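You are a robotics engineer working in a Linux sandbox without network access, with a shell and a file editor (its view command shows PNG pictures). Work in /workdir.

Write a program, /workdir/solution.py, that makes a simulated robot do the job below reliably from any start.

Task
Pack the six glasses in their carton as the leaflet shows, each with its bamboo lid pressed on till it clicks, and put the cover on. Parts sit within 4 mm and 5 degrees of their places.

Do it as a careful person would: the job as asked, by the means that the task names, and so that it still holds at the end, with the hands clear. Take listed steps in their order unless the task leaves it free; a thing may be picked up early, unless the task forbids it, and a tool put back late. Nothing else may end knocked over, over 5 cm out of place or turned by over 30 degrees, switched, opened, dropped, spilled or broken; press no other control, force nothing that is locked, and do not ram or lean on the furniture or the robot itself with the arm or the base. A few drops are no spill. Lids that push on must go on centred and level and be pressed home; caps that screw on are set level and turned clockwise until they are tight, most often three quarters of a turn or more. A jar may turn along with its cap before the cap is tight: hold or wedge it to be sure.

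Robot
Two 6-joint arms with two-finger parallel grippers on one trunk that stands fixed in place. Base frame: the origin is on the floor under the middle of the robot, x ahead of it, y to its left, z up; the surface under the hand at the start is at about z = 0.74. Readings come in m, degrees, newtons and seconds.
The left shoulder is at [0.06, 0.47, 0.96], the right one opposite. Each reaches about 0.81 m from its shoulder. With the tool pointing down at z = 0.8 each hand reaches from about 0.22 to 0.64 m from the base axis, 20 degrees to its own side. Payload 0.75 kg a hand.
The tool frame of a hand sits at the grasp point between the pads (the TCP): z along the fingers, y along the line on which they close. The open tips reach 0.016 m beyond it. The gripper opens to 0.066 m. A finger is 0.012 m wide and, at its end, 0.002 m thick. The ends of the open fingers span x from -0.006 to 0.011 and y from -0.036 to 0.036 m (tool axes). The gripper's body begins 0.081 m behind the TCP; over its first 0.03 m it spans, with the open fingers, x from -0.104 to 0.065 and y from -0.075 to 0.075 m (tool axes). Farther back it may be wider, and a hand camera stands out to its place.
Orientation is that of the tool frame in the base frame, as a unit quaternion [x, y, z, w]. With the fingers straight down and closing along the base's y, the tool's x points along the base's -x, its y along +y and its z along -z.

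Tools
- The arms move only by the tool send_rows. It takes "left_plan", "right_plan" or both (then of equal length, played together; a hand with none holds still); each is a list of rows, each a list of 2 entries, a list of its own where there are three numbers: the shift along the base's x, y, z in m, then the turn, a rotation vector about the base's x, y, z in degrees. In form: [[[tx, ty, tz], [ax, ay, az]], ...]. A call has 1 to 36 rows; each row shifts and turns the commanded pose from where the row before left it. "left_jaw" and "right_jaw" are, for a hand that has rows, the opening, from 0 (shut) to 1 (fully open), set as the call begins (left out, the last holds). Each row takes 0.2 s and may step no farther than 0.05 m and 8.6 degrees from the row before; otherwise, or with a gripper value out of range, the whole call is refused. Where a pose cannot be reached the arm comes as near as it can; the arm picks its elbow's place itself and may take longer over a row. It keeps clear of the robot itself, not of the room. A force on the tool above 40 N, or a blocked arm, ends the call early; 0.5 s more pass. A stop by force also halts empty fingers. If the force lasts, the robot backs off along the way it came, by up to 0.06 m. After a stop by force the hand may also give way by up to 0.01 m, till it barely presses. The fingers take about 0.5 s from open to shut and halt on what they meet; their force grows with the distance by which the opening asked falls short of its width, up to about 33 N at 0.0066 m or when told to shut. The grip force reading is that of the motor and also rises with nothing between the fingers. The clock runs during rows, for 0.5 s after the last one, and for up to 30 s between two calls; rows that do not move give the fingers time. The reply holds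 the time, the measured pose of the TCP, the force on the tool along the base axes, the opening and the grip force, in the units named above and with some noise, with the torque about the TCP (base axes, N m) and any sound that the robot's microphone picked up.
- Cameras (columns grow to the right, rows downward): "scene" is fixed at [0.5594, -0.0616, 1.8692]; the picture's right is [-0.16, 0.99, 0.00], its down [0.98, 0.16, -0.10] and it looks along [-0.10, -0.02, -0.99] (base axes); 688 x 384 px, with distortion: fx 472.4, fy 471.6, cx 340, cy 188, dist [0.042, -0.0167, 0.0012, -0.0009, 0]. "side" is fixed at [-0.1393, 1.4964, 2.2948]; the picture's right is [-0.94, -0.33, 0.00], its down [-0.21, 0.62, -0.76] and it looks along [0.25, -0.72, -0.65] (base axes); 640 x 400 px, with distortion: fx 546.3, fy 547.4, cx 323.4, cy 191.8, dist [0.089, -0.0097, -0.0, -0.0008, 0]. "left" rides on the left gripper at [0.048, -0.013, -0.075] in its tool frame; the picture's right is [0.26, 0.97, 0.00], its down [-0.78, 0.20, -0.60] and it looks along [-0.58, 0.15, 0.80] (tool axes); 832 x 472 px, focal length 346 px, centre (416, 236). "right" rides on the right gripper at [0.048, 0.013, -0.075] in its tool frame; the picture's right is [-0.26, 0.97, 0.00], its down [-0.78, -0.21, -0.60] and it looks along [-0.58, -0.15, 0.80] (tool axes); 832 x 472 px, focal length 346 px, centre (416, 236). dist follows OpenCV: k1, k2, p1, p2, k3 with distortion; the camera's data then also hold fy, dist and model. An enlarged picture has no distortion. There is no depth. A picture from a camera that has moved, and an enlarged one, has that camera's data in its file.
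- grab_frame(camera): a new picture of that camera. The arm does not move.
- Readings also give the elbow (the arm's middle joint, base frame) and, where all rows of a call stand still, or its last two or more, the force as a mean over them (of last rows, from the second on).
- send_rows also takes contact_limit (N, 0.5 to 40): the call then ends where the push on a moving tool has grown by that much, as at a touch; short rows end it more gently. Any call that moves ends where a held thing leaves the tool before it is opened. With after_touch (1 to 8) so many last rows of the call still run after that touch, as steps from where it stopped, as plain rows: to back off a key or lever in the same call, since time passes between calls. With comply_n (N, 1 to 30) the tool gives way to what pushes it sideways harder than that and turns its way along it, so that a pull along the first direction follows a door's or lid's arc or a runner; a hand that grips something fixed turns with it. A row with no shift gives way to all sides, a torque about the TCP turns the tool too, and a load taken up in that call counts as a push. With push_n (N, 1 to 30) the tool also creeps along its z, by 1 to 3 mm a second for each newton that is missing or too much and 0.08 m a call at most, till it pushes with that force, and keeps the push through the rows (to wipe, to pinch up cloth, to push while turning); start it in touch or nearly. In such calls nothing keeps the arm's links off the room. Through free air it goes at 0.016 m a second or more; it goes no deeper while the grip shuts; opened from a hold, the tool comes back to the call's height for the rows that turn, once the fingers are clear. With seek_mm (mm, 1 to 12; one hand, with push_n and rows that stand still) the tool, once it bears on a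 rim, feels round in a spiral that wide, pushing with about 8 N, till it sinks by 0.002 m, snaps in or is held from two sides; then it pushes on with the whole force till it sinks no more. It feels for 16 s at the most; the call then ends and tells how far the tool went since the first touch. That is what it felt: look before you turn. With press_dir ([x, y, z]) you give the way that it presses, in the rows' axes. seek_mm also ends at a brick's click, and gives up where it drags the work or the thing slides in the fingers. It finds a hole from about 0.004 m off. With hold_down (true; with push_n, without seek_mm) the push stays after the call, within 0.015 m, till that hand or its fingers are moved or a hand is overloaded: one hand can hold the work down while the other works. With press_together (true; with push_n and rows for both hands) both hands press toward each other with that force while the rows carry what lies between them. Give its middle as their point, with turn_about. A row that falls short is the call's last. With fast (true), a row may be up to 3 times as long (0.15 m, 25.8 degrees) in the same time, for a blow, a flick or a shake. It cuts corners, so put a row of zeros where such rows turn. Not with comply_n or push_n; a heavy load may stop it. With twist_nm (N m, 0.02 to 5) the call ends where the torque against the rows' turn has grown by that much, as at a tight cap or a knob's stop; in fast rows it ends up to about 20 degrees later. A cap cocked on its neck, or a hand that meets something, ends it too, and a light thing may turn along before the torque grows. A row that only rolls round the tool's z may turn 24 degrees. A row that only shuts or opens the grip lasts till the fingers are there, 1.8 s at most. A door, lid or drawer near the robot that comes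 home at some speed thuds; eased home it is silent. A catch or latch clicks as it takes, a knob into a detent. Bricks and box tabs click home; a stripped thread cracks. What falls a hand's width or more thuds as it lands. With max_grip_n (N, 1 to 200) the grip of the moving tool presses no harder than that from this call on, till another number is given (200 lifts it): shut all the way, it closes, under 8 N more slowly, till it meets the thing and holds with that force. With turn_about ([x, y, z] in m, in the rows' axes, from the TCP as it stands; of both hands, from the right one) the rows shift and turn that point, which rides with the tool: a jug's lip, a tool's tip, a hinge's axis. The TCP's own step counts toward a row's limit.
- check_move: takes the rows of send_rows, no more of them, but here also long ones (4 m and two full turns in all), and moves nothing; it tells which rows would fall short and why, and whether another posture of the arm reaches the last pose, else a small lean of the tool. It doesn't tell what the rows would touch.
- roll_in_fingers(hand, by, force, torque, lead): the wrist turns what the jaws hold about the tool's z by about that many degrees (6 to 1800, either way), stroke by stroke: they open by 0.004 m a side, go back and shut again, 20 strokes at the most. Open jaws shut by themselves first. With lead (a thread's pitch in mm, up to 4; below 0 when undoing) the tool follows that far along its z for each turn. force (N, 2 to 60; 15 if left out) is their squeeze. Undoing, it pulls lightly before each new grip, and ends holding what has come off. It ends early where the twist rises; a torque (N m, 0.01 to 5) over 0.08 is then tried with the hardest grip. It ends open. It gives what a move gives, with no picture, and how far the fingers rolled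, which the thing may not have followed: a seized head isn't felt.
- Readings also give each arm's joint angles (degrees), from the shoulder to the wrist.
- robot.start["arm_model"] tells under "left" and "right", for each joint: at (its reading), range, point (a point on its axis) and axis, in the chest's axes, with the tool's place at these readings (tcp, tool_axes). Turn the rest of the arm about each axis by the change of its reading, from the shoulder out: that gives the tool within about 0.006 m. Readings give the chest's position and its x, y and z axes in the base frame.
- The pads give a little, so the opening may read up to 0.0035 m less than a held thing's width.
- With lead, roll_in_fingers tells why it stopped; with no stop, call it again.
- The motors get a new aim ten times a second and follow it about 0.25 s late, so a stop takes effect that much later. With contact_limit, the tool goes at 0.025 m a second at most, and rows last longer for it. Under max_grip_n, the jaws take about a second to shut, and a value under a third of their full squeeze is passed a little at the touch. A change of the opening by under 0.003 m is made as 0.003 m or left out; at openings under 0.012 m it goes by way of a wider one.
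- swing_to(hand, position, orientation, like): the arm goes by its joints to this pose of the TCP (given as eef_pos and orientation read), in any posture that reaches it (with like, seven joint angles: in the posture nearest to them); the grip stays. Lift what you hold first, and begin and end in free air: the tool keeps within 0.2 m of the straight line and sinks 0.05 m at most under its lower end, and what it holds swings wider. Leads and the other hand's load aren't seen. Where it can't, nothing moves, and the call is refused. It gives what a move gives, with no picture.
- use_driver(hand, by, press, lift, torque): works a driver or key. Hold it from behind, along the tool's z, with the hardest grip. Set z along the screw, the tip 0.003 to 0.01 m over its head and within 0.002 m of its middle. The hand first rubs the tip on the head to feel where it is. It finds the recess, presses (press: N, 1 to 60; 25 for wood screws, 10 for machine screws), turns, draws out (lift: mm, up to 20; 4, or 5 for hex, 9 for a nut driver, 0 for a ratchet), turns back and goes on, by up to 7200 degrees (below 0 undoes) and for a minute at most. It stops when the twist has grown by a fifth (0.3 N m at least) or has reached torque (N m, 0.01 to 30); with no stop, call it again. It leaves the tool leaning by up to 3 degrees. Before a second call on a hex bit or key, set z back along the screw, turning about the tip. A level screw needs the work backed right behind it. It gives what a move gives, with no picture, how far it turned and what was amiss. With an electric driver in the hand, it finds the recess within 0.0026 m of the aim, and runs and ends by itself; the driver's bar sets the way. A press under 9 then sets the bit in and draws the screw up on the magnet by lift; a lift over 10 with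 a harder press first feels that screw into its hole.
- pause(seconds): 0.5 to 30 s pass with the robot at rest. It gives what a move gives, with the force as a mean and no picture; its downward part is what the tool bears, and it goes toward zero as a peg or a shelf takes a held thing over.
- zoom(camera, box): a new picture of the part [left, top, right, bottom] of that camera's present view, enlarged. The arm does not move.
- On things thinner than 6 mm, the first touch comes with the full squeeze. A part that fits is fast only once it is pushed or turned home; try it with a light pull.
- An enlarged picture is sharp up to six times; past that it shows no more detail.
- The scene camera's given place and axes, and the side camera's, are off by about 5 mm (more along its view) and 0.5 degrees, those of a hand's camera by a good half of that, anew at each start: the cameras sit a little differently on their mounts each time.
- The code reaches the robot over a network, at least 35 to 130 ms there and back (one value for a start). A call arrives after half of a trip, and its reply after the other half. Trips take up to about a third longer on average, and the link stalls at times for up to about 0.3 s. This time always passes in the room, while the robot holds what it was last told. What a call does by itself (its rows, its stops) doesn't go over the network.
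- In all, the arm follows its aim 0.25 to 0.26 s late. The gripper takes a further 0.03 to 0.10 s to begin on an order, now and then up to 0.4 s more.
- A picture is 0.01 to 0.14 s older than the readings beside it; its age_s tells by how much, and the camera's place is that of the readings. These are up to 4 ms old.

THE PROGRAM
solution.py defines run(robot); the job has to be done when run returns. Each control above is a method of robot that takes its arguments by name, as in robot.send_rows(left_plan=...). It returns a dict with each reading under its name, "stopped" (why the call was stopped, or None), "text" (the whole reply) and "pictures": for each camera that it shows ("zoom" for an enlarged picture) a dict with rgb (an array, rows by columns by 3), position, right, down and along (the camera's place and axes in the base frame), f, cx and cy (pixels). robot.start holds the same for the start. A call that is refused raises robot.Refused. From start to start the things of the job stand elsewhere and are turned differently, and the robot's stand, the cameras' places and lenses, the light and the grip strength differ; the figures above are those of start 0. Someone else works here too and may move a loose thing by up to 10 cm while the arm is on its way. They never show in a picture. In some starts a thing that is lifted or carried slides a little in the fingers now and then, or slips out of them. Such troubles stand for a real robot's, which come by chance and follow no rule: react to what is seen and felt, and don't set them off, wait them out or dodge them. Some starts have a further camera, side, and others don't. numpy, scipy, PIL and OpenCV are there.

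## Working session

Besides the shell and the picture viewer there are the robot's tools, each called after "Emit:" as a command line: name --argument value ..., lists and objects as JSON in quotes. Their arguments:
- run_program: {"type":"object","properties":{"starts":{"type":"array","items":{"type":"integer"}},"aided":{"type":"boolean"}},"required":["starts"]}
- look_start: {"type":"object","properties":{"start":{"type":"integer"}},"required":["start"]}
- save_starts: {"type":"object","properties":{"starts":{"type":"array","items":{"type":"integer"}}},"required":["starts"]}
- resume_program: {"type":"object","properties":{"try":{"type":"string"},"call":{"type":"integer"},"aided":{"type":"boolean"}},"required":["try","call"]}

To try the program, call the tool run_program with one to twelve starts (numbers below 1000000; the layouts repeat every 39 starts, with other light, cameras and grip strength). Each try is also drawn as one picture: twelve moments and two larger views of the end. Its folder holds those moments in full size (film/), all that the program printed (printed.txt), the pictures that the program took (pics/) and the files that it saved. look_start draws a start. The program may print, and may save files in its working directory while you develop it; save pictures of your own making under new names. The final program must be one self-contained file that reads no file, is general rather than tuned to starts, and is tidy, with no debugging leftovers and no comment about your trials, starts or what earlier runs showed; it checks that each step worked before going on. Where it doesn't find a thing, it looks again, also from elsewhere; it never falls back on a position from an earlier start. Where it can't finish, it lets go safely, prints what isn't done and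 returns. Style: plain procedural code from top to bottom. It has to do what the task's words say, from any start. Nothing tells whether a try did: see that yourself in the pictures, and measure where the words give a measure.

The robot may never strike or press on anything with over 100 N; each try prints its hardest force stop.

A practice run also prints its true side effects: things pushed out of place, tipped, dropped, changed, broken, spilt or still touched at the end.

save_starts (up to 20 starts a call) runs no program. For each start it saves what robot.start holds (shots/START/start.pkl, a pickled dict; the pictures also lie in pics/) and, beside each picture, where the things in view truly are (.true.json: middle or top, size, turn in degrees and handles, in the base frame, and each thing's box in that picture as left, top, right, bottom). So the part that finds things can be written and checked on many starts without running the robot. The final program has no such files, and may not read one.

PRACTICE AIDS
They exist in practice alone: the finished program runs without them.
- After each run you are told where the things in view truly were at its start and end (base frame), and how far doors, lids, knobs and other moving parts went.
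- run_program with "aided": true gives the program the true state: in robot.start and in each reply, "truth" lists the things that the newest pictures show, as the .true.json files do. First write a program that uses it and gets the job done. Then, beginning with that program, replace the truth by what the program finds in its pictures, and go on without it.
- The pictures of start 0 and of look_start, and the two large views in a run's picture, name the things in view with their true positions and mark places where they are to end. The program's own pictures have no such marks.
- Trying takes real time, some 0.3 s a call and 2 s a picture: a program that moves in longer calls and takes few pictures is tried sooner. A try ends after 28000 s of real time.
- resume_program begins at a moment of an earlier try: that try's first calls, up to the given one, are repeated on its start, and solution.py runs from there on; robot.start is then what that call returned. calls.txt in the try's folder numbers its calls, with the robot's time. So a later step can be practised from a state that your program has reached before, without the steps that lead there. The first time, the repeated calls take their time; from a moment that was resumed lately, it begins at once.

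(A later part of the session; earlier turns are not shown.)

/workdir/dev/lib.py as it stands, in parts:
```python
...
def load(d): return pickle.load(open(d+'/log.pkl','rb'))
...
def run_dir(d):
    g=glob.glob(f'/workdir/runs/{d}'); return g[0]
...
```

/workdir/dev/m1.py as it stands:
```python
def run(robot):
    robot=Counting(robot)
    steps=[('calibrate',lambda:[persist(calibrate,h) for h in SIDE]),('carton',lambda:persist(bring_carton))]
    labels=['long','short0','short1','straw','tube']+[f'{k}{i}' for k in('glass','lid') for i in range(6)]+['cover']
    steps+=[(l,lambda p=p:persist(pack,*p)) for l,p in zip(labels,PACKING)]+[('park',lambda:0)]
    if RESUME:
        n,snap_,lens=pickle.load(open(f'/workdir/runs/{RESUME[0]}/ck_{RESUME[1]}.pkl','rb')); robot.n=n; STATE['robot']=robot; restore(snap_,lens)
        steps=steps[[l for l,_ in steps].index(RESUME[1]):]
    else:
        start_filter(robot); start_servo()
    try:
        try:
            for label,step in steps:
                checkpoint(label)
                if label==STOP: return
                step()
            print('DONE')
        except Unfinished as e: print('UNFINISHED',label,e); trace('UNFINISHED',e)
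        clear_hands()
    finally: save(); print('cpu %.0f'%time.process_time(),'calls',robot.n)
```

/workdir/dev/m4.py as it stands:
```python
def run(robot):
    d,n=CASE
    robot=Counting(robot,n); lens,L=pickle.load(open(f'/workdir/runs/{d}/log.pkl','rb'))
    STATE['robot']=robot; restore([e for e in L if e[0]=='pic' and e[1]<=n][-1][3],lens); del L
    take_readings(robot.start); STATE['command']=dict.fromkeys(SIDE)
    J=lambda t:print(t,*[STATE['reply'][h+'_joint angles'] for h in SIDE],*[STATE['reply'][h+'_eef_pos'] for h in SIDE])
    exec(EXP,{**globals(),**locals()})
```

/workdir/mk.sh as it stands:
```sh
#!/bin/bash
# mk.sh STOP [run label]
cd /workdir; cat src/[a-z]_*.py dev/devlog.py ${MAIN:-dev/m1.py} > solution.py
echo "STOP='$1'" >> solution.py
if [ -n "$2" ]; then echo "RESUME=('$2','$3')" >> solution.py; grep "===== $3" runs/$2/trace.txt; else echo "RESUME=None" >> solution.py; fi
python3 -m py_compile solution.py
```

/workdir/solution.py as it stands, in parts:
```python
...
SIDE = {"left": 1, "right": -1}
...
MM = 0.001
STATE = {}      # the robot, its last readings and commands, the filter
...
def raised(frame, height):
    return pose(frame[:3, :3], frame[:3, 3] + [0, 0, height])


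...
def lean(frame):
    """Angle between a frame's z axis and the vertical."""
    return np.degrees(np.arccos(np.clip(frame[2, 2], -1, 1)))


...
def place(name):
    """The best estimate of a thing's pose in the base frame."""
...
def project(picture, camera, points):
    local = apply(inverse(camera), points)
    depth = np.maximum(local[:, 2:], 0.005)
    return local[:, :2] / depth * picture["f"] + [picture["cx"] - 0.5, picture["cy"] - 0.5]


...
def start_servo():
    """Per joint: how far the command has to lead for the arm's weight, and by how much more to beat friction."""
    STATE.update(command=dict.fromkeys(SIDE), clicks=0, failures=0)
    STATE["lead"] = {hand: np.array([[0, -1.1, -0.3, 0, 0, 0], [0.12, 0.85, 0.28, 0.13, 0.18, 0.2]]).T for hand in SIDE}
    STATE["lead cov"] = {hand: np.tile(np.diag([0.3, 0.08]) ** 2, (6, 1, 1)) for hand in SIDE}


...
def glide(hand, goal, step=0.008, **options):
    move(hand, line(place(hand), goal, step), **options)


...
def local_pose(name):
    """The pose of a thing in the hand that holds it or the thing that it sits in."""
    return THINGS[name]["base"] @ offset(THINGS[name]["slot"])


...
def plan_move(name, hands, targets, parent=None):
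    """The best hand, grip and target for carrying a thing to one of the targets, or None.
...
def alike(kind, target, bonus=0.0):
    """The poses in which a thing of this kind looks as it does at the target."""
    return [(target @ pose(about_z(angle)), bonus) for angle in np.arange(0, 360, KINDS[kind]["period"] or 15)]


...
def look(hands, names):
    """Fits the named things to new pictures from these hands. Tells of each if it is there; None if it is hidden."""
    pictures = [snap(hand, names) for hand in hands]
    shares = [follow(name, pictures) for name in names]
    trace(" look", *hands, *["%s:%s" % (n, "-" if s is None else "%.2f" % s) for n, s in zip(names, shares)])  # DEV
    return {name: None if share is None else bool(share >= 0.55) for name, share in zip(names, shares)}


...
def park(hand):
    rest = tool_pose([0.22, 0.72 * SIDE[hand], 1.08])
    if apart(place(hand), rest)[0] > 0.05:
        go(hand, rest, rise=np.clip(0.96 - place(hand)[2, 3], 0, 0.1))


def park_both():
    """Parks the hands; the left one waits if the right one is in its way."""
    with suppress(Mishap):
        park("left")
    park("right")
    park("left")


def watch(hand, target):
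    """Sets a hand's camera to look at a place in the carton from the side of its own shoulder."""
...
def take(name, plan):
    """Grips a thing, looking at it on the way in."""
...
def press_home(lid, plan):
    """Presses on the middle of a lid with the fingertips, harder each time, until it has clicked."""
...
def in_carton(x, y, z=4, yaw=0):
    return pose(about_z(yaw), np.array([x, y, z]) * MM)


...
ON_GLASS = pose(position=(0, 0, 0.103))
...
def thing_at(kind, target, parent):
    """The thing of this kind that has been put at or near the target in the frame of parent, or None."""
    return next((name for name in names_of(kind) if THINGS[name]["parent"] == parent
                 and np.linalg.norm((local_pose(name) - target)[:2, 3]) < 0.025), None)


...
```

Emit:
resume_program --try "021_start39" --call 1076 --aided true

```text
start 39: the program crashed; ended at 1383 s after 4 calls; force stops 0; side effects: none; picture: runs/028_start39/film.png
truly, at the start (base frame, m): six-cell carton middle [0.476, -0.124, 0.779], turned -177.0 degrees; small can glass middle [0.461, 0.271, 0.801], turned 90.0 degrees; small can glass middle [0.462, 0.176, 0.801], turned 130.0 degrees; small can glass middle [0.462, 0.081, 0.801], turned 170.0 degrees; small can glass middle [0.547, 0.271, 0.801], turned -150.0 degrees; small can glass middle [0.721, 0.109, 0.796], turned -178.0 degrees; small can glass middle [0.548, 0.081, 0.801], turned -70.0 degrees; long divider middle [0.385, -0.435, 0.785], turned -90.0 degrees; short divider middle [0.347, -0.435, 0.785], turned -90.0 degrees; short divider middle [0.309, -0.435, 0.785], turned -90.0 degrees; straw box middle [0.51, -0.582, 0.795], turned 0.0 degrees; brush tube middle [0.35, -0.575, 0.801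], turned 90.0 degrees; carton cover middle [0.51, -0.43, 0.796], turned -90.0 degrees; small bamboo lid middle [0.375, 0.27, 0.753], turned 90.0 degrees; small bamboo lid middle [0.376, 0.175, 0.753], turned 145.0 degrees; small bamboo lid middle [0.376, 0.08, 0.753], turned -160.0 degrees
truly, at the end (base frame, m): six-cell carton middle [0.347, -0.082, 0.779], turned -179.0 degrees; small can glass middle [0.413, -0.098, 0.8], turned -13.0 degrees; small can glass middle [0.348, -0.099, 0.8], turned 162.0 degrees; small can glass middle [0.345, -0.035, 0.8], turned 170.0 degrees; small can glass middle [0.411, -0.037, 0.8], turned -179.0 degrees; small can glass middle [0.285, -0.039, 0.8], turned -72.0 degrees; small can glass middle [0.285, -0.101, 0.8], turned -54.0 degrees; long divider middle [0.347, -0.069, 0.784], turned 1.0 degrees; short divider middle [0.316, -0.069, 0.784], turned -88.0 degrees; short divider middle [0.379, -0.068, 0.784], turned 91.0 degrees; straw box middle [0.362, -0.145, 0.794], turned 1.0 degrees; brush tube middle [0.268, -0.145, 0.8], turned -74.0 degrees; carton cover middle [0.51, -0.43, 0.796], turned -90.0 degrees; small bamboo lid middle [0.411, -0.037, 0.855], turned -59.0 degrees; small bamboo lid middle [0.285, -0.101, 0.855], turned -124.0 degrees; small bamboo lid middle [0.285, -0.039, 0.857], turned 172.0 degrees
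Traceback (most recent call last):
  File "solution.py", line 1757, in run
    exec(EXP)
    ~~~~^^^^^
  File "<string>", line 7, in <module>
  File "<string>", line 4, in T
NameError: name 'robot' is not defined
```

```bash
cd /workdir; grep -A60 '===== lid5' runs/021_start39/trace.txt | grep -v ' look' | head -24 | cut -c1-150; sed -i 's/    exec(EXP)/    exec(EXP,{**globals(),**locals()})/' dev/m4.py dev/m3.py; MAIN=dev/m4.py ./mk.sh none; cat >> solution.py <<'E'
CASE=('021_start39',1076)
EXP='''start_servo();park_both()
def T(tag):
    P=place('carton')[:3,3]; c=project(STATE['lens']['scene'],place('scene camera'),[P+[0,0,.1]])[0]
    r=robot.zoom(camera='scene',box=[int(c[0]-62),int(c[1]-45),int(c[0]+62),int(c[1]+45)])
    print(tag)
    for t in r['truth']:
        if 'lid' in t['name']: print(t['name'],t['centre'],t['tilt'],t['foot_top_z'],{k:v for k,v in t.items() if k not in('name','centre','tilt','foot_top_z','size','yaw','box')})
T('before')
STATE['failures']=0
g=thing_at('glass',in_carton(63,-45),'carton'); l=thing_at('lid',ON_GLASS,g)
watch('right',place(l)); watch('left',place(l)); print(look(SIDE,['carton',g,l]),local_pose(l)[:3,3]/MM,lean(local_pose(l)))
park('right')
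plan=plan_move(l,['left'],alike('lid',ON_GLASS),g)
try: press_home(l,plan)
except Mishap as m: print(m)
park_both(); T('after')
print(open('trace.txt').read())
'''
E
```

```text
1039  1323 ===== lid5
1043  1323 check can:58 li3:99 cor:99 
1043  1323 plan lid 3 left tilt 0 score 0.79 yaw 75 to 46
1050  1339  at grip [ 0.3 -0.7 -0.1]
1051  1340  width 53.8 14.6
1056  1346   off 1.7 height 37.3 lean 0.6 Fz -1.7 slip [-0.96  0.04  1.34] [ 1.29 -0.18  0.  ]
1059  1349   off 0.8 height 13.6 lean 0.5 Fz -1.7 slip [-0.89  0.02  1.24] [ 1.26 -0.07 -0.  ]
1062  1351   off 1.0 height 2.9 lean 0.5 Fz 0.4 slip [-0.89 -0.01  1.22] [ 1.19 -0.06 -0.  ]
1063  1353   push 0 [0.45 1.66] -1.4
1065  1353   off 0.4 height 1.3 lean 0.5 Fz -1.4 slip [-0.92 -0.01  1.35] [ 1.19 -0.16 -0.01]
1071  1359 placed lid 3 off 0.4 height 1.6 lean 0.8
1075  1364 SOUND send_rows snap
1075  1366   press 13 [ 0.5 -0.6 -0.1] [0.7, -0.4, 13.4]
1076  1368 ===== cover
1080  1368 check can:59 cor:99 
1080  1368 plan cover right tilt 0 score 1.86 yaw -270 to -179
1090  1388  at grip [-0.4  1.1  0.6]
1091  1389  width 15.1 24.6
1097  1400   off 1.8 height 94.8 lean 0.4 Fz 0.0 slip [0.14 0.01 0.03] [-0.17  0.05  0.08]
1106  1412   off 2.2 height 68.5 lean 0.3 Fz 0.6 slip [0.21 0.08 0.04] [-0.09  0.03  0.07]
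1112  1420   off 1.7 height 28.4 lean 0.2 Fz -1.1 slip [0.27 0.15 0.06] [-0.02  0.03  0.06]
1118  1426   off 1.7 height 18.1 lean 0.2 Fz 0.6 slip [0.18 0.22 0.09] [0.05 0.07 0.06]
1120  1431   push 1.5 [ 0.81 -0.95] -1.7
1122  1431   off 1.1 height -0.6 lean 0.0 Fz -1.7 slip [0.09 0.21 0.06] [-0.    0.09  0.07]
```

Emit:
resume_program --try "021_start39" --call 1076 --aided true

```text
start 39: the program ran to its end; ended at 1426 s after 21 calls; force stops 1, the hardest at 44 N; side effects: none; picture: runs/029_start39/film.png
truly, at the start (base frame, m): six-cell carton middle [0.476, -0.124, 0.779], turned -177.0 degrees; small can glass middle [0.461, 0.271, 0.801], turned 90.0 degrees; small can glass middle [0.462, 0.176, 0.801], turned 130.0 degrees; small can glass middle [0.462, 0.081, 0.801], turned 170.0 degrees; small can glass middle [0.547, 0.271, 0.801], turned -150.0 degrees; small can glass middle [0.721, 0.109, 0.796], turned -178.0 degrees; small can glass middle [0.548, 0.081, 0.801], turned -70.0 degrees; long divider middle [0.385, -0.435, 0.785], turned -90.0 degrees; short divider middle [0.347, -0.435, 0.785], turned -90.0 degrees; short divider middle [0.309, -0.435, 0.785], turned -90.0 degrees; straw box middle [0.51, -0.582, 0.795], turned 0.0 degrees; brush tube middle [0.35, -0.575, 0.801], turned 90.0 degrees; carton cover middle [0.51, -0.43, 0.796], turned -90.0 degrees; small bamboo lid middle [0.375, 0.27, 0.753], turned 90.0 degrees; small bamboo lid middle [0.376, 0.175, 0.753], turned 145.0 degrees; small bamboo lid middle [0.376, 0.08, 0.753], turned -160.0 degrees
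truly, at the end (base frame, m): six-cell carton middle [0.347, -0.082, 0.779], turned -179.0 degrees; small can glass middle [0.413, -0.098, 0.8], turned -13.0 degrees; small can glass middle [0.348, -0.099, 0.8], turned 162.0 degrees; small can glass middle [0.345, -0.035, 0.8], turned 170.0 degrees; small can glass middle [0.411, -0.037, 0.8], turned -179.0 degrees; small can glass middle [0.285, -0.039, 0.8], turned -72.0 degrees; small can glass middle [0.285, -0.101, 0.8], turned -54.0 degrees; long divider middle [0.347, -0.069, 0.784], turned 1.0 degrees; short divider middle [0.316, -0.069, 0.784], turned -88.0 degrees; short divider middle [0.379, -0.068, 0.784], turned 91.0 degrees; straw box middle [0.362, -0.145, 0.794], turned 1.0 degrees; brush tube middle [0.268, -0.145, 0.8], turned -74.0 degrees; carton cover middle [0.51, -0.43, 0.796], turned -90.0 degrees; small bamboo lid middle [0.411, -0.037, 0.855], turned -59.0 degrees; small bamboo lid middle [0.285, -0.101, 0.855], turned -124.0 degrees; small bamboo lid middle [0.285, -0.039, 0.857], turned 172.0 degrees
before
small bamboo lid [0.411, -0.037, 0.855] 0 [0.847, 0.864] {}
small bamboo lid [0.285, -0.101, 0.855] 0 [0.847, 0.864] {}
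small bamboo lid [0.285, -0.039, 0.857] 0 [0.848, 0.865] {}
{'carton': True, 'glass 4': True, 'lid 3': True} [ -0.32   0.15 104.97] 1.8186602401970764
stopped in row 9 (left hand): the force on the tool passed its limit at 44 N (the readings are from after the stop); the commanded pose is now the measured one
after
small bamboo lid [0.411, -0.037, 0.855] 0 [0.847, 0.864] {}
small bamboo lid [0.285, -0.101, 0.855] 0 [0.847, 0.864] {}
small bamboo lid [0.285, -0.039, 0.857] 0 [0.848, 0.865] {}
1086  1394  look left right carton:0.95 glass 4:0.69 lid 3:0.79
1087  1400 plan lid 3 left tilt 0 score 0.71 yaw 46 to 46
1091  1412   press 13 [-0.3  0.1  1.2] [-1.6, 4.3, 14.0]
1092  1414   press 21 [-0.2  0.4  1.3] [-2.4, 2.3, 22.0]
1093  1417 STOPPED left stopped in row 9 (left hand): the force on the tool passed its limit at 44 N (the readings are from after the stop); the commanded pose is now the measured one
```

```bash
cd /workdir; for s in 39 40 42 43 47 49 51 54 61; do echo -n "$s: "; grep -E "SOUND| press |placed lid" runs/021_start$s/trace.txt | sed -E 's/.*placed lid.*height ([-0-9.]+) lean.*/| h\1/; s/.*SOUND.*/*/; s/.*press ([0-9]+) \[ *[-0-9.]+ +[-0-9.]+ +([-0-9.]+) *\].*/\1:\2/' | tr '\n' ' '; echo; done; cd dev; python3 - <<'E'
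from lib import *
for d,a,b in(('021_start39',1060,1076),('021_start39',1036,1039),('021_start40',790,794)):
    lens,L=load(run_dir(d))
    for e in L:
        if e[0]=='call' and a<=e[1]<=b and e[4].get('heard'): print(e[1],repr(e[4]['heard']),[l for l in e[4]['text'].splitlines() if 'snap' in l])
E
```

```text
39: | h2.0 * 13:1.4 | h0.8 13:0.5 * 21:1.5 | h1.2 * 13:1.1 | h1.6 * 13:1.3 | h1.2 * 13:1.4 | h1.6 * 13:-0.1 
40: | h1.4 * 13:1. | h1.3 * 13:-0. 21:0. 28:0.1 13:-213.6 21:-215.5 28:-221.6 34:-233.7 | h1.9 13:1.5 * 21:2.6 | h1.3 * 13:1.6 | h2.2 * 13:2.1 | h2.2 13:1.6 * 21:2.6 
42: | h1.1 * 13:1.4 | h0.8 13:0.6 * 21:1.7 | h1.5 * 13:1.8 | h1.5 13:0.7 * 21:1.8 | h2.1 13:1.3 * 21:2.3 | h1.0 * 13:2.1 
43: | h1.4 * 13:1.3 | h1.3 13:0.5 * 21:2. | h1.4 13:0. * 21:1.3 | h1.1 * 13:1.4 | h1.9 13:0.9 * 21:1.9 | h1.4 * 13:1.8 
47: | h1.4 * 13:1.6 | h0.9 * 13:1.4 | h1.7 * 13:1.9 | h1.2 * 13:1. | h1.6 13:0.6 * 21:1.5 | h1.3 13:0.7 * 21:1.9 
49: | h2.0 * 13:0.6 | h13.7 | h1.8 13:0.4 * 21:1.3 | h1.6 * 13:0.7 | h2.0 * 13:0.8 | h1.1 * 13:0.4 | h1.9 * 13:1.5 
51: | h1.8 * 13:0.9 | h1.2 * 13:1.1 | h2.1 * 13:1.2 | h1.6 * 13:1.1 | h1.6 * 13:1.7 | h1.8 13:0.6 * 21:1.7 
54: | h1.4 * 13:1.1 | h2.0 * 13:1.6 | h1.5 13:0.1 * 21:1.3 | h1.5 * 13:0.7 | h1.3 * 13:0.6 | h1.8 13:1.3 * 21:2.6 
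61: | h0.1 | h1.0 * 13:0.9 | h1.1 * 13:1. | h1.7 * 13:1.4 | h1.2 * 13:1.2 | h0.9 * 13:1.2 | h1.1 13:0.2 * 21:0.9 
1075 'snap' ['heard: snap']
1038 'snap' ['heard: snap']
792 'snap' ['heard: snap']
```

```bash
cd /workdir; MAIN=dev/m4.py ./mk.sh none; cat >> solution.py <<'E'
CASE=('021_start39',1076)
EXP='''start_servo();park_both()
STATE['failures']=0
g=thing_at('glass',in_carton(63,-45),'carton'); l=thing_at('lid',ON_GLASS,g)
watch('right',place(l)); watch('left',place(l)); look(SIDE,['carton',g,l])
plan=plan_move(l,['left'],alike('lid',ON_GLASS),g)
take(l,plan)
glide('left',raised(place('left'),0.018),0.004)
print(STATE['reply']['left_contact_force'],STATE['reply']['left_width'])
print(open('trace.txt').read())
'''
E
```

```text
(no output)
```

Emit:
resume_program --try "021_start39" --call 1076 --aided true

```text
start 39: the program ran to its end; ended at 1413 s after 19 calls; force stops 0; side effects: six lid is still touched; picture: runs/030_start39/film.png
truly, at the start (base frame, m): six-cell carton middle [0.476, -0.124, 0.779], turned -177.0 degrees; small can glass middle [0.461, 0.271, 0.801], turned 90.0 degrees; small can glass middle [0.462, 0.176, 0.801], turned 130.0 degrees; small can glass middle [0.462, 0.081, 0.801], turned 170.0 degrees; small can glass middle [0.547, 0.271, 0.801], turned -150.0 degrees; small can glass middle [0.721, 0.109, 0.796], turned -178.0 degrees; small can glass middle [0.548, 0.081, 0.801], turned -70.0 degrees; long divider middle [0.385, -0.435, 0.785], turned -90.0 degrees; short divider middle [0.347, -0.435, 0.785], turned -90.0 degrees; short divider middle [0.309, -0.435, 0.785], turned -90.0 degrees; straw box middle [0.51, -0.582, 0.795], turned 0.0 degrees; brush tube middle [0.35, -0.575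, 0.801], turned 90.0 degrees; carton cover middle [0.51, -0.43, 0.796], turned -90.0 degrees; small bamboo lid middle [0.375, 0.27, 0.753], turned 90.0 degrees; small bamboo lid middle [0.376, 0.175, 0.753], turned 145.0 degrees; small bamboo lid middle [0.376, 0.08, 0.753], turned -160.0 degrees
truly, at the end (base frame, m): six-cell carton middle [0.347, -0.082, 0.779], turned -179.0 degrees; small can glass middle [0.413, -0.098, 0.8], turned -13.0 degrees; small can glass middle [0.348, -0.099, 0.8], turned 162.0 degrees; small can glass middle [0.345, -0.035, 0.8], turned 170.0 degrees; small can glass middle [0.411, -0.037, 0.8], turned -179.0 degrees; small can glass middle [0.286, -0.04, 0.813], turned -71.0 degrees; small can glass middle [0.285, -0.101, 0.8], turned -54.0 degrees; long divider middle [0.347, -0.069, 0.784], turned 1.0 degrees; short divider middle [0.316, -0.069, 0.784], turned -89.0 degrees; short divider middle [0.379, -0.068, 0.784], turned 91.0 degrees; straw box middle [0.362, -0.145, 0.794], turned 1.0 degrees; brush tube middle [0.268, -0.145, 0.8], turned -74.0 degrees; carton cover middle [0.51, -0.43, 0.796], turned -90.0 degrees; small bamboo lid middle [0.411, -0.037, 0.855], turned -59.0 degrees; small bamboo lid middle [0.285, -0.101, 0.855], turned -124.0 degrees; small bamboo lid middle [0.286, -0.04, 0.869], turned 172.0 degrees
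[3.3, -6.5, -0.4] 0.0538
1085  1395  look left right carton:0.96 glass 4:0.74 lid 3:0.80
1085  1395 plan lid 3 left tilt 0 score 0.71 yaw 46 to 46
1088  1402  look left lid 3:0.91
1091  1406  look left lid 3:0.84
1093  1410  at grip [ 0.4  0.  -0.9]
1094  1411  width 53.8 13.5
```

```bash
cd /workdir; ./mk.sh none; du -sh runs; df -h . | tail -1
```

```text
12G	runs
/dev/vda        252G   14G   68G  17% /
```

Emit:
run_program --starts '[84,66,83,93,68,50,103,78,62,53,73,79]'

```text
start 84: the program ran to its end; ended at 1368 s after 1022 calls; force stops 0; side effects: none; picture: runs/031_start84/film.png
truly, at the start (base frame, m): six-cell carton middle [0.583, -0.118, 0.779], turned 2.0 degrees; small can glass middle [0.586, 0.293, 0.801], turned 85.0 degrees; small can glass middle [0.577, 0.199, 0.801], turned 125.0 degrees; small can glass middle [0.568, 0.104, 0.801], turned 165.0 degrees; small can glass middle [0.672, 0.285, 0.801], turned -155.0 degrees; small can glass middle [0.663, 0.191, 0.801], turned -115.0 degrees; small can glass middle [0.654, 0.096, 0.801], turned -75.0 degrees; long divider middle [0.487, -0.412, 0.785], turned -89.0 degrees; short divider middle [0.449, -0.413, 0.785], turned -89.0 degrees; short divider middle [0.411, -0.414, 0.785], turned -89.0 degrees; straw box middle [0.615, -0.557, 0.795], turned 1.0 degrees; brush tube middle [0.455, -0.553, 0.801], turned 91.0 degrees; carton cover middle [0.612, -0.405, 0.796], turned -89.0 degrees; small bamboo lid middle [0.501, 0.301, 0.753], turned 85.0 degrees; small bamboo lid middle [0.492, 0.207, 0.753], turned 140.0 degrees; small bamboo lid middle [0.483, 0.112, 0.753], turned -165.0 degrees
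truly, at the end (base frame, m): six-cell carton middle [0.454, -0.044, 0.779], turned 178.0 degrees; small can glass middle [0.455, 0.002, 0.8], turned 70.0 degrees; small can glass middle [0.451, -0.061, 0.8], turned 139.0 degrees; small can glass middle [0.516, -0.062, 0.8], turned 117.0 degrees; small can glass middle [0.391, -0.059, 0.8], turned 173.0 degrees; small can glass middle [0.516, 0.0, 0.8], turned -137.0 degrees; small can glass middle [0.393, 0.004, 0.8], turned -48.0 degrees; long divider middle [0.453, -0.03, 0.784], turned 178.0 degrees; short divider middle [0.422, -0.029, 0.784], turned 88.0 degrees; short divider middle [0.484, -0.031, 0.784], turned 87.0 degrees; straw box middle [0.464, -0.107, 0.794], turned -2.0 degrees; brush tube middle [0.37, -0.103, 0.8], turned 48.0 degrees; carton cover middle [0.452, -0.043, 0.846], turned 178.0 degrees; small bamboo lid middle [0.393, 0.004, 0.855], turned -8.0 degrees; small bamboo lid middle [0.391, -0.059, 0.855], turned -163.0 degrees; small bamboo lid middle [0.516, 0.0, 0.855], turned -123.0 degrees
DONE
cpu 77 calls 1022

start 66: the program ran to its end; ended at 1240 s after 934 calls; force stops 0; side effects: none; picture: runs/031_start66/film.png
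truly, at the start (base frame, m): six-cell carton middle [0.541, -0.023, 0.779], turned -92.0 degrees; small can glass middle [0.581, 0.356, 0.801], turned 87.0 degrees; small can glass middle [0.576, 0.261, 0.801], turned 127.0 degrees; small can glass middle [0.572, 0.166, 0.801], turned 167.0 degrees; small can glass middle [0.666, 0.352, 0.801], turned -153.0 degrees; small can glass middle [0.662, 0.257, 0.801], turned -113.0 degrees; small can glass middle [0.658, 0.162, 0.801], turned -73.0 degrees; long divider middle [0.485, -0.285, 0.785], turned -90.0 degrees; short divider middle [0.447, -0.285, 0.785], turned -90.0 degrees; short divider middle [0.409, -0.285, 0.785], turned -90.0 degrees; straw box middle [0.61, -0.432, 0.795], turned 0.0 degrees; brush tube middle [0.45, -0.425, 0.801], turned 90.0 degrees; carton cover middle [0.61, -0.28, 0.796], turned -90.0 degrees; small bamboo lid middle [0.495, 0.36, 0.753], turned 87.0 degrees; small bamboo lid middle [0.49, 0.265, 0.753], turned 142.0 degrees; small bamboo lid middle [0.486, 0.17, 0.753], turned -163.0 degrees
truly, at the end (base frame, m): six-cell carton middle [0.454, 0.008, 0.779], turned 178.0 degrees; small can glass middle [0.455, 0.055, 0.8], turned 56.0 degrees; small can glass middle [0.455, -0.01, 0.8], turned 51.0 degrees; small can glass middle [0.516, -0.011, 0.8], turned -179.0 degrees; small can glass middle [0.391, 0.055, 0.8], turned 175.0 degrees; small can glass middle [0.392, -0.009, 0.8], turned -159.0 degrees; small can glass middle [0.519, 0.052, 0.8], turned -73.0 degrees; long divider middle [0.454, 0.022, 0.784], turned 178.0 degrees; short divider middle [0.423, 0.022, 0.784], turned -92.0 degrees; short divider middle [0.486, 0.02, 0.784], turned 88.0 degrees; straw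 box middle [0.466, -0.055, 0.794], turned -1.0 degrees; brush tube middle [0.371, -0.052, 0.8], turned 28.0 degrees; carton cover middle [0.454, 0.009, 0.846], turned 178.0 degrees; small bamboo lid middle [0.391, 0.055, 0.855], turned 56.0 degrees; small bamboo lid middle [0.392, -0.009, 0.855], turned -144.0 degrees; small bamboo lid middle [0.519, 0.052, 0.855], turned -92.0 degrees
DONE
cpu 69 calls 934

start 83: the program ran to its end; ended at 1242 s after 967 calls; force stops 0; side effects: none; picture: runs/031_start83/film.png
truly, at the start (base frame, m): six-cell carton middle [0.476, -0.135, 0.779], turned -9.0 degrees; small can glass middle [0.533, 0.27, 0.801], turned 90.0 degrees; small can glass middle [0.533, 0.175, 0.801], turned 130.0 degrees; small can glass middle [0.533, 0.08, 0.801], turned 170.0 degrees; small can glass middle [0.619, 0.27, 0.801], turned -150.0 degrees; small can glass middle [0.734, 0.165, 0.796], turned -162.0 degrees; small can glass middle [0.632, 0.129, 0.801], turned 31.0 degrees; long divider middle [0.435, -0.385, 0.785], turned -90.0 degrees; short divider middle [0.397, -0.385, 0.785], turned -90.0 degrees; short divider middle [0.359, -0.385, 0.785], turned -90.0 degrees; straw box middle [0.56, -0.532, 0.795], turned 0.0 degrees; brush tube middle [0.4, -0.525, 0.801], turned 90.0 degrees; carton cover middle [0.56, -0.38, 0.796], turned -90.0 degrees; small bamboo lid middle [0.447, 0.27, 0.753], turned 90.0 degrees; small bamboo lid middle [0.447, 0.175, 0.753], turned 145.0 degrees; small bamboo lid middle [0.458, 0.046, 0.753], turned 89.0 degrees
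truly, at the end (base frame, m): six-cell carton middle [0.417, -0.087, 0.779], turned 168.0 degrees; small can glass middle [0.426, -0.042, 0.8], turned 3.0 degrees; small can glass middle [0.412, -0.103, 0.8], turned 148.0 degrees; small can glass middle [0.475, -0.116, 0.8], turned 113.0 degrees; small can glass middle [0.487, -0.055, 0.8], turned 152.0 degrees; small can glass middle [0.365, -0.031, 0.8], turned 110.0 degrees; small can glass middle [0.351, -0.092, 0.8], turned 4.0 degrees; long divider middle [0.42, -0.073, 0.784], turned -12.0 degrees; short divider middle [0.389, -0.067, 0.784], turned 78.0 degrees; short divider middle [0.45, -0.079, 0.784], turned 78.0 degrees; straw box middle [0.417, -0.15, 0.794], turned 168.0 degrees; brush tube middle [0.324, -0.132, 0.8], turned -86.0 degrees; carton cover middle [0.416, -0.086, 0.846], turned 168.0 degrees; small bamboo lid middle [0.365, -0.031, 0.855], turned 138.0 degrees; small bamboo lid middle [0.351, -0.092, 0.855], turned -167.0 degrees; small bamboo lid middle [0.487, -0.055, 0.855], turned 122.0 degrees
DONE
cpu 69 calls 967

start 93: the program ran to its end; ended at 1224 s after 971 calls; force stops 0; side effects: none; picture: runs/031_start93/film.png
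truly, at the start (base frame, m): six-cell carton middle [0.477, -0.103, 0.779], turned 13.0 degrees; small can glass middle [0.527, 0.292, 0.801], turned 87.0 degrees; small can glass middle [0.522, 0.197, 0.801], turned 127.0 degrees; small can glass middle [0.518, 0.103, 0.801], turned 167.0 degrees; small can glass middle [0.613, 0.288, 0.801], turned -153.0 degrees; small can glass middle [0.761, 0.231, 0.796], turned -138.0 degrees; small can glass middle [0.603, 0.098, 0.801], turned -73.0 degrees; long divider middle [0.435, -0.385, 0.785], turned -90.0 degrees; short divider middle [0.397, -0.385, 0.785], turned -90.0 degrees; short divider middle [0.359, -0.385, 0.785], turned -90.0 degrees; straw box middle [0.56, -0.532, 0.795], turned 0.0 degrees; brush tube middle [0.4, -0.525, 0.801], turned 90.0 degrees; carton cover middle [0.56, -0.38, 0.796], turned -90.0 degrees; small bamboo lid middle [0.441, 0.297, 0.753], turned 87.0 degrees; small bamboo lid middle [0.436, 0.202, 0.753], turned 142.0 degrees; small bamboo lid middle [0.432, 0.107, 0.753], turned -163.0 degrees
truly, at the end (base frame, m): six-cell carton middle [0.404, -0.055, 0.779], turned 178.0 degrees; small can glass middle [0.407, -0.01, 0.8], turned 71.0 degrees; small can glass middle [0.404, -0.071, 0.8], turned 66.0 degrees; small can glass middle [0.466, -0.073, 0.8], turned -179.0 degrees; small can glass middle [0.341, -0.072, 0.8], turned 177.0 degrees; small can glass middle [0.343, -0.008, 0.8], turned -105.0 degrees; small can glass middle [0.468, -0.011, 0.8], turned -74.0 degrees; long divider middle [0.405, -0.042, 0.784], turned -1.0 degrees; short divider middle [0.373, -0.041, 0.784], turned 89.0 degrees; short divider middle [0.436, -0.043, 0.784], turned 89.0 degrees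; straw box middle [0.417, -0.118, 0.794], turned 178.0 degrees; brush tube middle [0.322, -0.116, 0.8], turned -78.0 degrees; carton cover middle [0.403, -0.055, 0.846], turned 178.0 degrees; small bamboo lid middle [0.343, -0.008, 0.855], turned -106.0 degrees; small bamboo lid middle [0.341, -0.072, 0.857], turned -155.0 degrees; small bamboo lid middle [0.468, -0.011, 0.855], turned -90.0 degrees
DONE
cpu 72 calls 971

start 68: the program ran to its end; ended at 1373 s after 1003 calls; force stops 0; side effects: none; picture: runs/031_start68/film.png
truly, at the start (base frame, m): six-cell carton middle [0.553, -0.114, 0.779], turned 82.0 degrees; small can glass middle [0.528, 0.318, 0.801], turned 88.0 degrees; small can glass middle [0.527, 0.207, 0.801], turned -179.0 degrees; small can glass middle [0.522, 0.128, 0.801], turned 168.0 degrees; small can glass middle [0.614, 0.315, 0.801], turned -152.0 degrees; small can glass middle [0.753, 0.23, 0.796], turned -25.0 degrees; small can glass middle [0.608, 0.125, 0.801], turned -72.0 degrees; long divider middle [0.436, -0.391, 0.785], turned -88.0 degrees; short divider middle [0.398, -0.392, 0.785], turned -88.0 degrees; short divider middle [0.36, -0.394, 0.785], turned -88.0 degrees; straw box middle [0.567, -0.533, 0.795], turned 2.0 degrees; brush tube middle [0.406, -0.532, 0.801], turned 92.0 degrees; carton cover middle [0.561, -0.381, 0.796], turned -88.0 degrees; small bamboo lid middle [0.442, 0.321, 0.753], turned 88.0 degrees; small bamboo lid middle [0.439, 0.226, 0.753], turned 143.0 degrees; small bamboo lid middle [0.438, 0.107, 0.753], turned -100.0 degrees
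truly, at the end (base frame, m): six-cell carton middle [0.403, -0.035, 0.779], turned -180.0 degrees; small can glass middle [0.403, 0.009, 0.8], turned 43.0 degrees; small can glass middle [0.405, -0.053, 0.8], turned -148.0 degrees; small can glass middle [0.466, -0.052, 0.8], turned -176.0 degrees; small can glass middle [0.34, -0.055, 0.8], turned 164.0 degrees; small can glass middle [0.341, 0.01, 0.8], turned 5.0 degrees; small can glass middle [0.467, 0.01, 0.8], turned -131.0 degrees; long divider middle [0.403, -0.022, 0.784], turned 0.0 degrees; short divider middle [0.371, -0.022, 0.784], turned 90.0 degrees; short divider middle [0.434, -0.022, 0.784], turned 90.0 degrees; straw box middle [0.418, -0.097, 0.794], turned -180.0 degrees; brush tube middle [0.323, -0.099, 0.8], turned 48.0 degrees; carton cover middle [0.402, -0.036, 0.846], turned -180.0 degrees; small bamboo lid middle [0.341, 0.01, 0.855], turned 149.0 degrees; small bamboo lid middle [0.34, -0.055, 0.855], turned -171.0 degrees; small bamboo lid middle [0.467, 0.01, 0.855], turned -119.0 degrees
DONE
cpu 76 calls 1003

start 50: the program ran to its end; ended at 1368 s after 1025 calls; force stops 0; side effects: none; picture: runs/031_start50/film.png
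truly, at the start (base frame, m): six-cell carton middle [0.473, -0.012, 0.779], turned 89.0 degrees; small can glass middle [0.519, 0.385, 0.801], turned 93.0 degrees; small can glass middle [0.524, 0.29, 0.801], turned 133.0 degrees; small can glass middle [0.53, 0.195, 0.801], turned 173.0 degrees; small can glass middle [0.604, 0.39, 0.801], turned -147.0 degrees; small can glass middle [0.61, 0.295, 0.801], turned -107.0 degrees; small can glass middle [0.782, 0.284, 0.796], turned -138.0 degrees; long divider middle [0.435, -0.285, 0.785], turned -90.0 degrees; short divider middle [0.397, -0.285, 0.785], turned -90.0 degrees; short divider middle [0.359, -0.285, 0.785], turned -90.0 degrees; straw box middle [0.56, -0.432, 0.795], turned 0.0 degrees; brush tube middle [0.4, -0.425, 0.801], turned 90.0 degrees; carton cover middle [0.56, -0.28, 0.796], turned -90.0 degrees; small bamboo lid middle [0.433, 0.38, 0.753], turned 93.0 degrees; small bamboo lid middle [0.438, 0.285, 0.753], turned 148.0 degrees; small bamboo lid middle [0.444, 0.19, 0.753], turned -157.0 degrees
truly, at the end (base frame, m): 
UNFINISHED lid5 the lid 3 is not where it was
cpu 79 calls 1025

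start 103: the program ran to its end; ended at 134 s after 116 calls; force stops 0; side effects: none; picture: runs/031_start103/film.png
truly, at the start (base frame, m): six-cell carton middle [0.443, -0.126, 0.779], turned -97.0 degrees; small can glass middle [0.471, 0.284, 0.801], turned 88.0 degrees; small can glass middle [0.472, 0.167, 0.801], turned -93.0 degrees; small can glass middle [0.594, -0.026, 0.796], turned -3.0 degrees; small can glass middle [0.557, 0.281, 0.801], turned -152.0 degrees; small can glass middle [0.553, 0.186, 0.801], turned -112.0 degrees; small can glass middle [0.7, 0.123, 0.796], turned 13.0 degrees; long divider middle [0.385, -0.385, 0.785], turned -90.0 degrees; short divider middle [0.347, -0.385, 0.785], turned -90.0 degrees; short divider middle [0.309, -0.385, 0.785], turned -90.0 degrees; straw box middle [0.51, -0.532, 0.795], turned 0.0 degrees; brush tube middle [0.35, -0.525, 0.801], turned 90.0 degrees; carton cover middle [0.51, -0.38, 0.796], turned -90.0 degrees; small bamboo lid middle [0.385, 0.287, 0.753], turned 88.0 degrees; small bamboo lid middle [0.381, 0.192, 0.753], turned 143.0 degrees; small bamboo lid middle [0.45, 0.084, 0.753], turned 151.0 degrees
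truly, at the end (base frame, m): six-cell carton middle [0.349, -0.068, 0.779], turned 179.0 degrees; small can glass middle [0.471, 0.284, 0.801], turned 88.0 degrees; small can glass middle [0.472, 0.167, 0.801], turned -93.0 degrees; small can glass middle [0.594, -0.026, 0.796], turned -3.0 degrees; small can glass middle [0.557, 0.281, 0.801], turned -152.0 degrees; small can glass middle [0.553, 0.186, 0.801], turned -112.0 degrees; small can glass middle [0.7, 0.123, 0.796], turned 13.0 degrees; long divider middle [0.385, -0.385, 0.785], turned -90.0 degrees; short divider middle [0.347, -0.385, 0.785], turned -90.0 degrees; short divider middle [0.309, -0.385, 0.785], turned -90.0 degrees; straw box middle [0.51, -0.532, 0.795], turned 0.0 degrees; brush tube middle [0.35, -0.525, 0.801], turned 90.0 degrees; carton cover middle [0.48, -0.383, 0.796], turned -90.0 degrees; small bamboo lid middle [0.385, 0.287, 0.753], turned 88.0 degrees; small bamboo lid middle [0.381, 0.192, 0.753], turned 143.0 degrees; small bamboo lid middle [0.45, 0.084, 0.753], turned 151.0 degrees
UNFINISHED long no grip takes the long divider to its place
cpu 26 calls 116

start 78: the program ran to its end; ended at 1387 s after 1008 calls; force stops 0; side effects: none; picture: runs/031_start78/film.png
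truly, at the start (base frame, m): six-cell carton middle [0.476, -0.125, 0.779], turned -177.0 degrees; small can glass middle [0.461, 0.271, 0.801], turned 90.0 degrees; small can glass middle [0.462, 0.176, 0.801], turned 130.0 degrees; small can glass middle [0.462, 0.081, 0.801], turned 170.0 degrees; small can glass middle [0.547, 0.271, 0.801], turned -150.0 degrees; small can glass middle [0.721, 0.108, 0.796], turned -178.0 degrees; small can glass middle [0.548, 0.081, 0.801], turned -70.0 degrees; long divider middle [0.385, -0.435, 0.785], turned -90.0 degrees; short divider middle [0.347, -0.435, 0.785], turned -90.0 degrees; short divider middle [0.309, -0.435, 0.785], turned -90.0 degrees; straw box middle [0.51, -0.582, 0.795], turned 0.0 degrees; brush tube middle [0.35, -0.575, 0.801], turned 90.0 degrees; carton cover middle [0.51, -0.43, 0.796], turned -90.0 degrees; small bamboo lid middle [0.375, 0.27, 0.753], turned 90.0 degrees; small bamboo lid middle [0.376, 0.175, 0.753], turned 145.0 degrees; small bamboo lid middle [0.376, 0.08, 0.753], turned -160.0 degrees
truly, at the end (base frame, m): six-cell carton middle [0.348, -0.088, 0.779], turned 180.0 degrees; small can glass middle [0.411, -0.106, 0.8], turned -13.0 degrees; small can glass middle [0.347, -0.106, 0.8], turned -170.0 degrees; small can glass middle [0.35, -0.041, 0.8], turned 171.0 degrees; small can glass middle [0.409, -0.041, 0.8], turned -121.0 degrees; small can glass middle [0.284, -0.041, 0.8], turned 47.0 degrees; small can glass middle [0.285, -0.106, 0.8], turned -72.0 degrees; long divider middle [0.348, -0.073, 0.784], turned 0.0 degrees; short divider middle [0.317, -0.074, 0.784], turned -90.0 degrees; short divider middle [0.38, -0.074, 0.784], turned 90.0 degrees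; straw box middle [0.362, -0.151, 0.794], turned 0.0 degrees; brush tube middle [0.267, -0.15, 0.8], turned -75.0 degrees; carton cover middle [0.347, -0.087, 0.846], turned 0.0 degrees; small bamboo lid middle [0.409, -0.041, 0.855], turned -45.0 degrees; small bamboo lid middle [0.285, -0.106, 0.855], turned -140.0 degrees; small bamboo lid middle [0.284, -0.041, 0.855], turned -86.0 degrees
DONE
cpu 72 calls 1008

start 62: the program ran to its end; ended at 1290 s after 938 calls; force stops 0; side effects: none; picture: runs/031_start62/film.png
truly, at the start (base frame, m): six-cell carton middle [0.495, 0.0, 0.779], turned 18.0 degrees; small can glass middle [0.526, 0.415, 0.801], turned 92.0 degrees; small can glass middle [0.529, 0.32, 0.801], turned 132.0 degrees; small can glass middle [0.531, 0.225, 0.801], turned 172.0 degrees; small can glass middle [0.612, 0.418, 0.801], turned -148.0 degrees; small can glass middle [0.616, 0.338, 0.801], turned 4.0 degrees; small can glass middle [0.617, 0.228, 0.801], turned -68.0 degrees; long divider middle [0.435, -0.285, 0.785], turned -90.0 degrees; short divider middle [0.397, -0.285, 0.785], turned -90.0 degrees; short divider middle [0.359, -0.285, 0.785], turned -90.0 degrees; straw box middle [0.56, -0.432, 0.795], turned 0.0 degrees; brush tube middle [0.4, -0.425, 0.801], turned 90.0 degrees; carton cover middle [0.56, -0.28, 0.796], turned -90.0 degrees; small bamboo lid middle [0.44, 0.413, 0.753], turned 92.0 degrees; small bamboo lid middle [0.443, 0.318, 0.753], turned 147.0 degrees; small bamboo lid middle [0.446, 0.223, 0.753], turned -158.0 degrees
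truly, at the end (base frame, m): six-cell carton middle [0.41, 0.008, 0.779], turned 180.0 degrees; small can glass middle [0.471, -0.008, 0.8], turned -28.0 degrees; small can glass middle [0.41, -0.011, 0.8], turned 162.0 degrees; small can glass middle [0.41, 0.053, 0.8], turned 52.0 degrees; small can glass middle [0.473, 0.052, 0.8], turned -164.0 degrees; small can glass middle [0.348, -0.009, 0.8], turned -26.0 degrees; small can glass middle [0.347, 0.053, 0.8], turned -79.0 degrees; long divider middle [0.41, 0.021, 0.784], turned 0.0 degrees; short divider middle [0.379, 0.021, 0.784], turned 90.0 degrees; short divider middle [0.441, 0.021, 0.784], turned 90.0 degrees; straw box middle [0.425, -0.055, 0.794], turned -180.0 degrees; brush tube middle [0.33, -0.054, 0.8], turned -90.0 degrees; carton cover middle [0.409, 0.008, 0.846], turned 180.0 degrees; small bamboo lid middle [0.473, 0.052, 0.855], turned -60.0 degrees; small bamboo lid middle [0.348, -0.009, 0.855], turned 43.0 degrees; small bamboo lid middle [0.347, 0.053, 0.855], turned -178.0 degrees
DONE
cpu 68 calls 938

start 53: the program ran to its end; ended at 1267 s after 997 calls; force stops 0; side effects: none; picture: runs/031_start53/film.png
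truly, at the start (base frame, m): six-cell carton middle [0.558, -0.014, 0.779], turned 12.0 degrees; small can glass middle [0.516, 0.417, 0.801], turned 93.0 degrees; small can glass middle [0.522, 0.323, 0.801], turned 133.0 degrees; small can glass middle [0.527, 0.228, 0.801], turned 173.0 degrees; small can glass middle [0.602, 0.423, 0.801], turned -147.0 degrees; small can glass middle [0.607, 0.328, 0.801], turned -107.0 degrees; small can glass middle [0.75, 0.336, 0.796], turned 170.0 degrees; long divider middle [0.435, -0.285, 0.785], turned -90.0 degrees; short divider middle [0.397, -0.285, 0.785], turned -90.0 degrees; short divider middle [0.359, -0.285, 0.785], turned -90.0 degrees; straw box middle [0.56, -0.432, 0.795], turned 0.0 degrees; brush tube middle [0.4, -0.425, 0.801], turned 90.0 degrees; carton cover middle [0.56, -0.28, 0.796], turned -90.0 degrees; small bamboo lid middle [0.43, 0.412, 0.753], turned 93.0 degrees; small bamboo lid middle [0.436, 0.317, 0.753], turned 148.0 degrees; small bamboo lid middle [0.451, 0.194, 0.753], turned 108.0 degrees
truly, at the end (base frame, m): six-cell carton middle [0.409, 0.014, 0.779], turned -179.0 degrees; small can glass middle [0.473, -0.002, 0.8], turned 110.0 degrees; small can glass middle [0.41, -0.004, 0.8], turned 151.0 degrees; small can glass middle [0.406, 0.06, 0.8], turned -80.0 degrees; small can glass middle [0.47, 0.062, 0.8], turned 170.0 degrees; small can glass middle [0.348, -0.006, 0.8], turned -135.0 degrees; small can glass middle [0.347, 0.057, 0.8], turned 126.0 degrees; long divider middle [0.409, 0.027, 0.784], turned 1.0 degrees; short divider middle [0.377, 0.026, 0.784], turned 92.0 degrees; short divider middle [0.441, 0.028, 0.784], turned 92.0 degrees; straw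 box middle [0.426, -0.048, 0.794], turned -179.0 degrees; brush tube middle [0.331, -0.051, 0.8], turned -89.0 degrees; carton cover middle [0.409, 0.015, 0.846], turned -179.0 degrees; small bamboo lid middle [0.47, 0.062, 0.855], turned -55.0 degrees; small bamboo lid middle [0.348, -0.006, 0.855], turned 16.0 degrees; small bamboo lid middle [0.347, 0.057, 0.855], turned 65.0 degrees
DONE
cpu 75 calls 997

start 73: the program ran to its end; ended at 1330 s after 997 calls; force stops 0; side effects: none; picture: runs/031_start73/film.png
truly, at the start (base frame, m): six-cell carton middle [0.553, -0.02, 0.779], turned -90.0 degrees; small can glass middle [0.533, 0.37, 0.801], turned 90.0 degrees; small can glass middle [0.533, 0.275, 0.801], turned 130.0 degrees; small can glass middle [0.512, 0.151, 0.801], turned -8.0 degrees; small can glass middle [0.619, 0.37, 0.801], turned -150.0 degrees; small can glass middle [0.628, 0.238, 0.801], turned -145.0 degrees; small can glass middle [0.758, 0.272, 0.796], turned -40.0 degrees; long divider middle [0.435, -0.285, 0.785], turned -90.0 degrees; short divider middle [0.397, -0.285, 0.785], turned -90.0 degrees; short divider middle [0.359, -0.285, 0.785], turned -90.0 degrees; straw box middle [0.56, -0.432, 0.795], turned 0.0 degrees; brush tube middle [0.4, -0.425, 0.801], turned 90.0 degrees; carton cover middle [0.56, -0.28, 0.796], turned -90.0 degrees; small bamboo lid middle [0.447, 0.37, 0.753], turned 90.0 degrees; small bamboo lid middle [0.447, 0.275, 0.753], turned 145.0 degrees; small bamboo lid middle [0.387, 0.05, 0.748], turned -89.0 degrees
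truly, at the end (base frame, m): six-cell carton middle [0.41, 0.01, 0.779], turned -180.0 degrees; small can glass middle [0.412, 0.055, 0.8], turned 14.0 degrees; small can glass middle [0.41, -0.008, 0.8], turned 56.0 degrees; small can glass middle [0.472, -0.007, 0.8], turned -83.0 degrees; small can glass middle [0.472, 0.056, 0.8], turned -180.0 degrees; small can glass middle [0.346, -0.008, 0.8], turned 169.0 degrees; small can glass middle [0.346, 0.054, 0.8], turned -146.0 degrees; long divider middle [0.41, 0.023, 0.784], turned -180.0 degrees; short divider middle [0.379, 0.024, 0.784], turned 90.0 degrees; short divider middle [0.442, 0.024, 0.784], turned 90.0 degrees; straw box middle [0.423, -0.053, 0.794], turned -180.0 degrees; brush tube middle [0.328, -0.053, 0.8], turned -105.0 degrees; carton cover middle [0.408, 0.01, 0.846], turned -180.0 degrees; small bamboo lid middle [0.346, -0.008, 0.855], turned -156.0 degrees; small bamboo lid middle [0.472, 0.056, 0.855], turned -155.0 degrees; small bamboo lid middle [0.346, 0.054, 0.855], turned 15.0 degrees
DONE
cpu 70 calls 997

start 79: the program ran to its end; ended at 1175 s after 918 calls; force stops 0; side effects: none; picture: runs/031_start79/film.png
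truly, at the start (base frame, m): six-cell carton middle [0.415, -0.065, 0.779], turned 27.0 degrees; small can glass middle [0.483, 0.32, 0.801], turned 90.0 degrees; small can glass middle [0.483, 0.225, 0.801], turned 130.0 degrees; small can glass middle [0.479, 0.108, 0.801], turned -98.0 degrees; small can glass middle [0.569, 0.32, 0.801], turned -150.0 degrees; small can glass middle [0.569, 0.225, 0.801], turned -110.0 degrees; small can glass middle [0.569, 0.13, 0.801], turned -70.0 degrees; long divider middle [0.385, -0.335, 0.785], turned -90.0 degrees; short divider middle [0.347, -0.335, 0.785], turned -90.0 degrees; short divider middle [0.309, -0.335, 0.785], turned -90.0 degrees; straw box middle [0.51, -0.482, 0.795], turned 0.0 degrees; brush tube middle [0.35, -0.475, 0.801], turned 90.0 degrees; carton cover middle [0.51, -0.33, 0.796], turned -90.0 degrees; small bamboo lid middle [0.397, 0.32, 0.753], turned 90.0 degrees; small bamboo lid middle [0.397, 0.225, 0.753], turned 145.0 degrees; small bamboo lid middle [0.402, 0.11, 0.753], turned 11.0 degrees
truly, at the end (base frame, m): six-cell carton middle [0.359, -0.038, 0.779], turned -180.0 degrees; small can glass middle [0.358, -0.056, 0.8], turned 135.0 degrees; small can glass middle [0.36, 0.007, 0.8], turned 26.0 degrees; small can glass middle [0.42, -0.054, 0.8], turned -142.0 degrees; small can glass middle [0.42, 0.006, 0.8], turned -180.0 degrees; small can glass middle [0.295, 0.007, 0.8], turned -124.0 degrees; small can glass middle [0.296, -0.057, 0.8], turned -55.0 degrees; long divider middle [0.359, -0.025, 0.784], turned 0.0 degrees; short divider middle [0.328, -0.025, 0.784], turned 90.0 degrees; short divider middle [0.39, -0.025, 0.784], turned 90.0 degrees; straw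 box middle [0.373, -0.102, 0.794], turned 180.0 degrees; brush tube middle [0.278, -0.101, 0.8], turned -90.0 degrees; carton cover middle [0.358, -0.038, 0.846], turned -180.0 degrees; small bamboo lid middle [0.42, 0.006, 0.855], turned -45.0 degrees; small bamboo lid middle [0.296, -0.057, 0.855], turned 25.0 degrees; small bamboo lid middle [0.295, 0.007, 0.855], turned 12.0 degrees
DONE
cpu 66 calls 918
```

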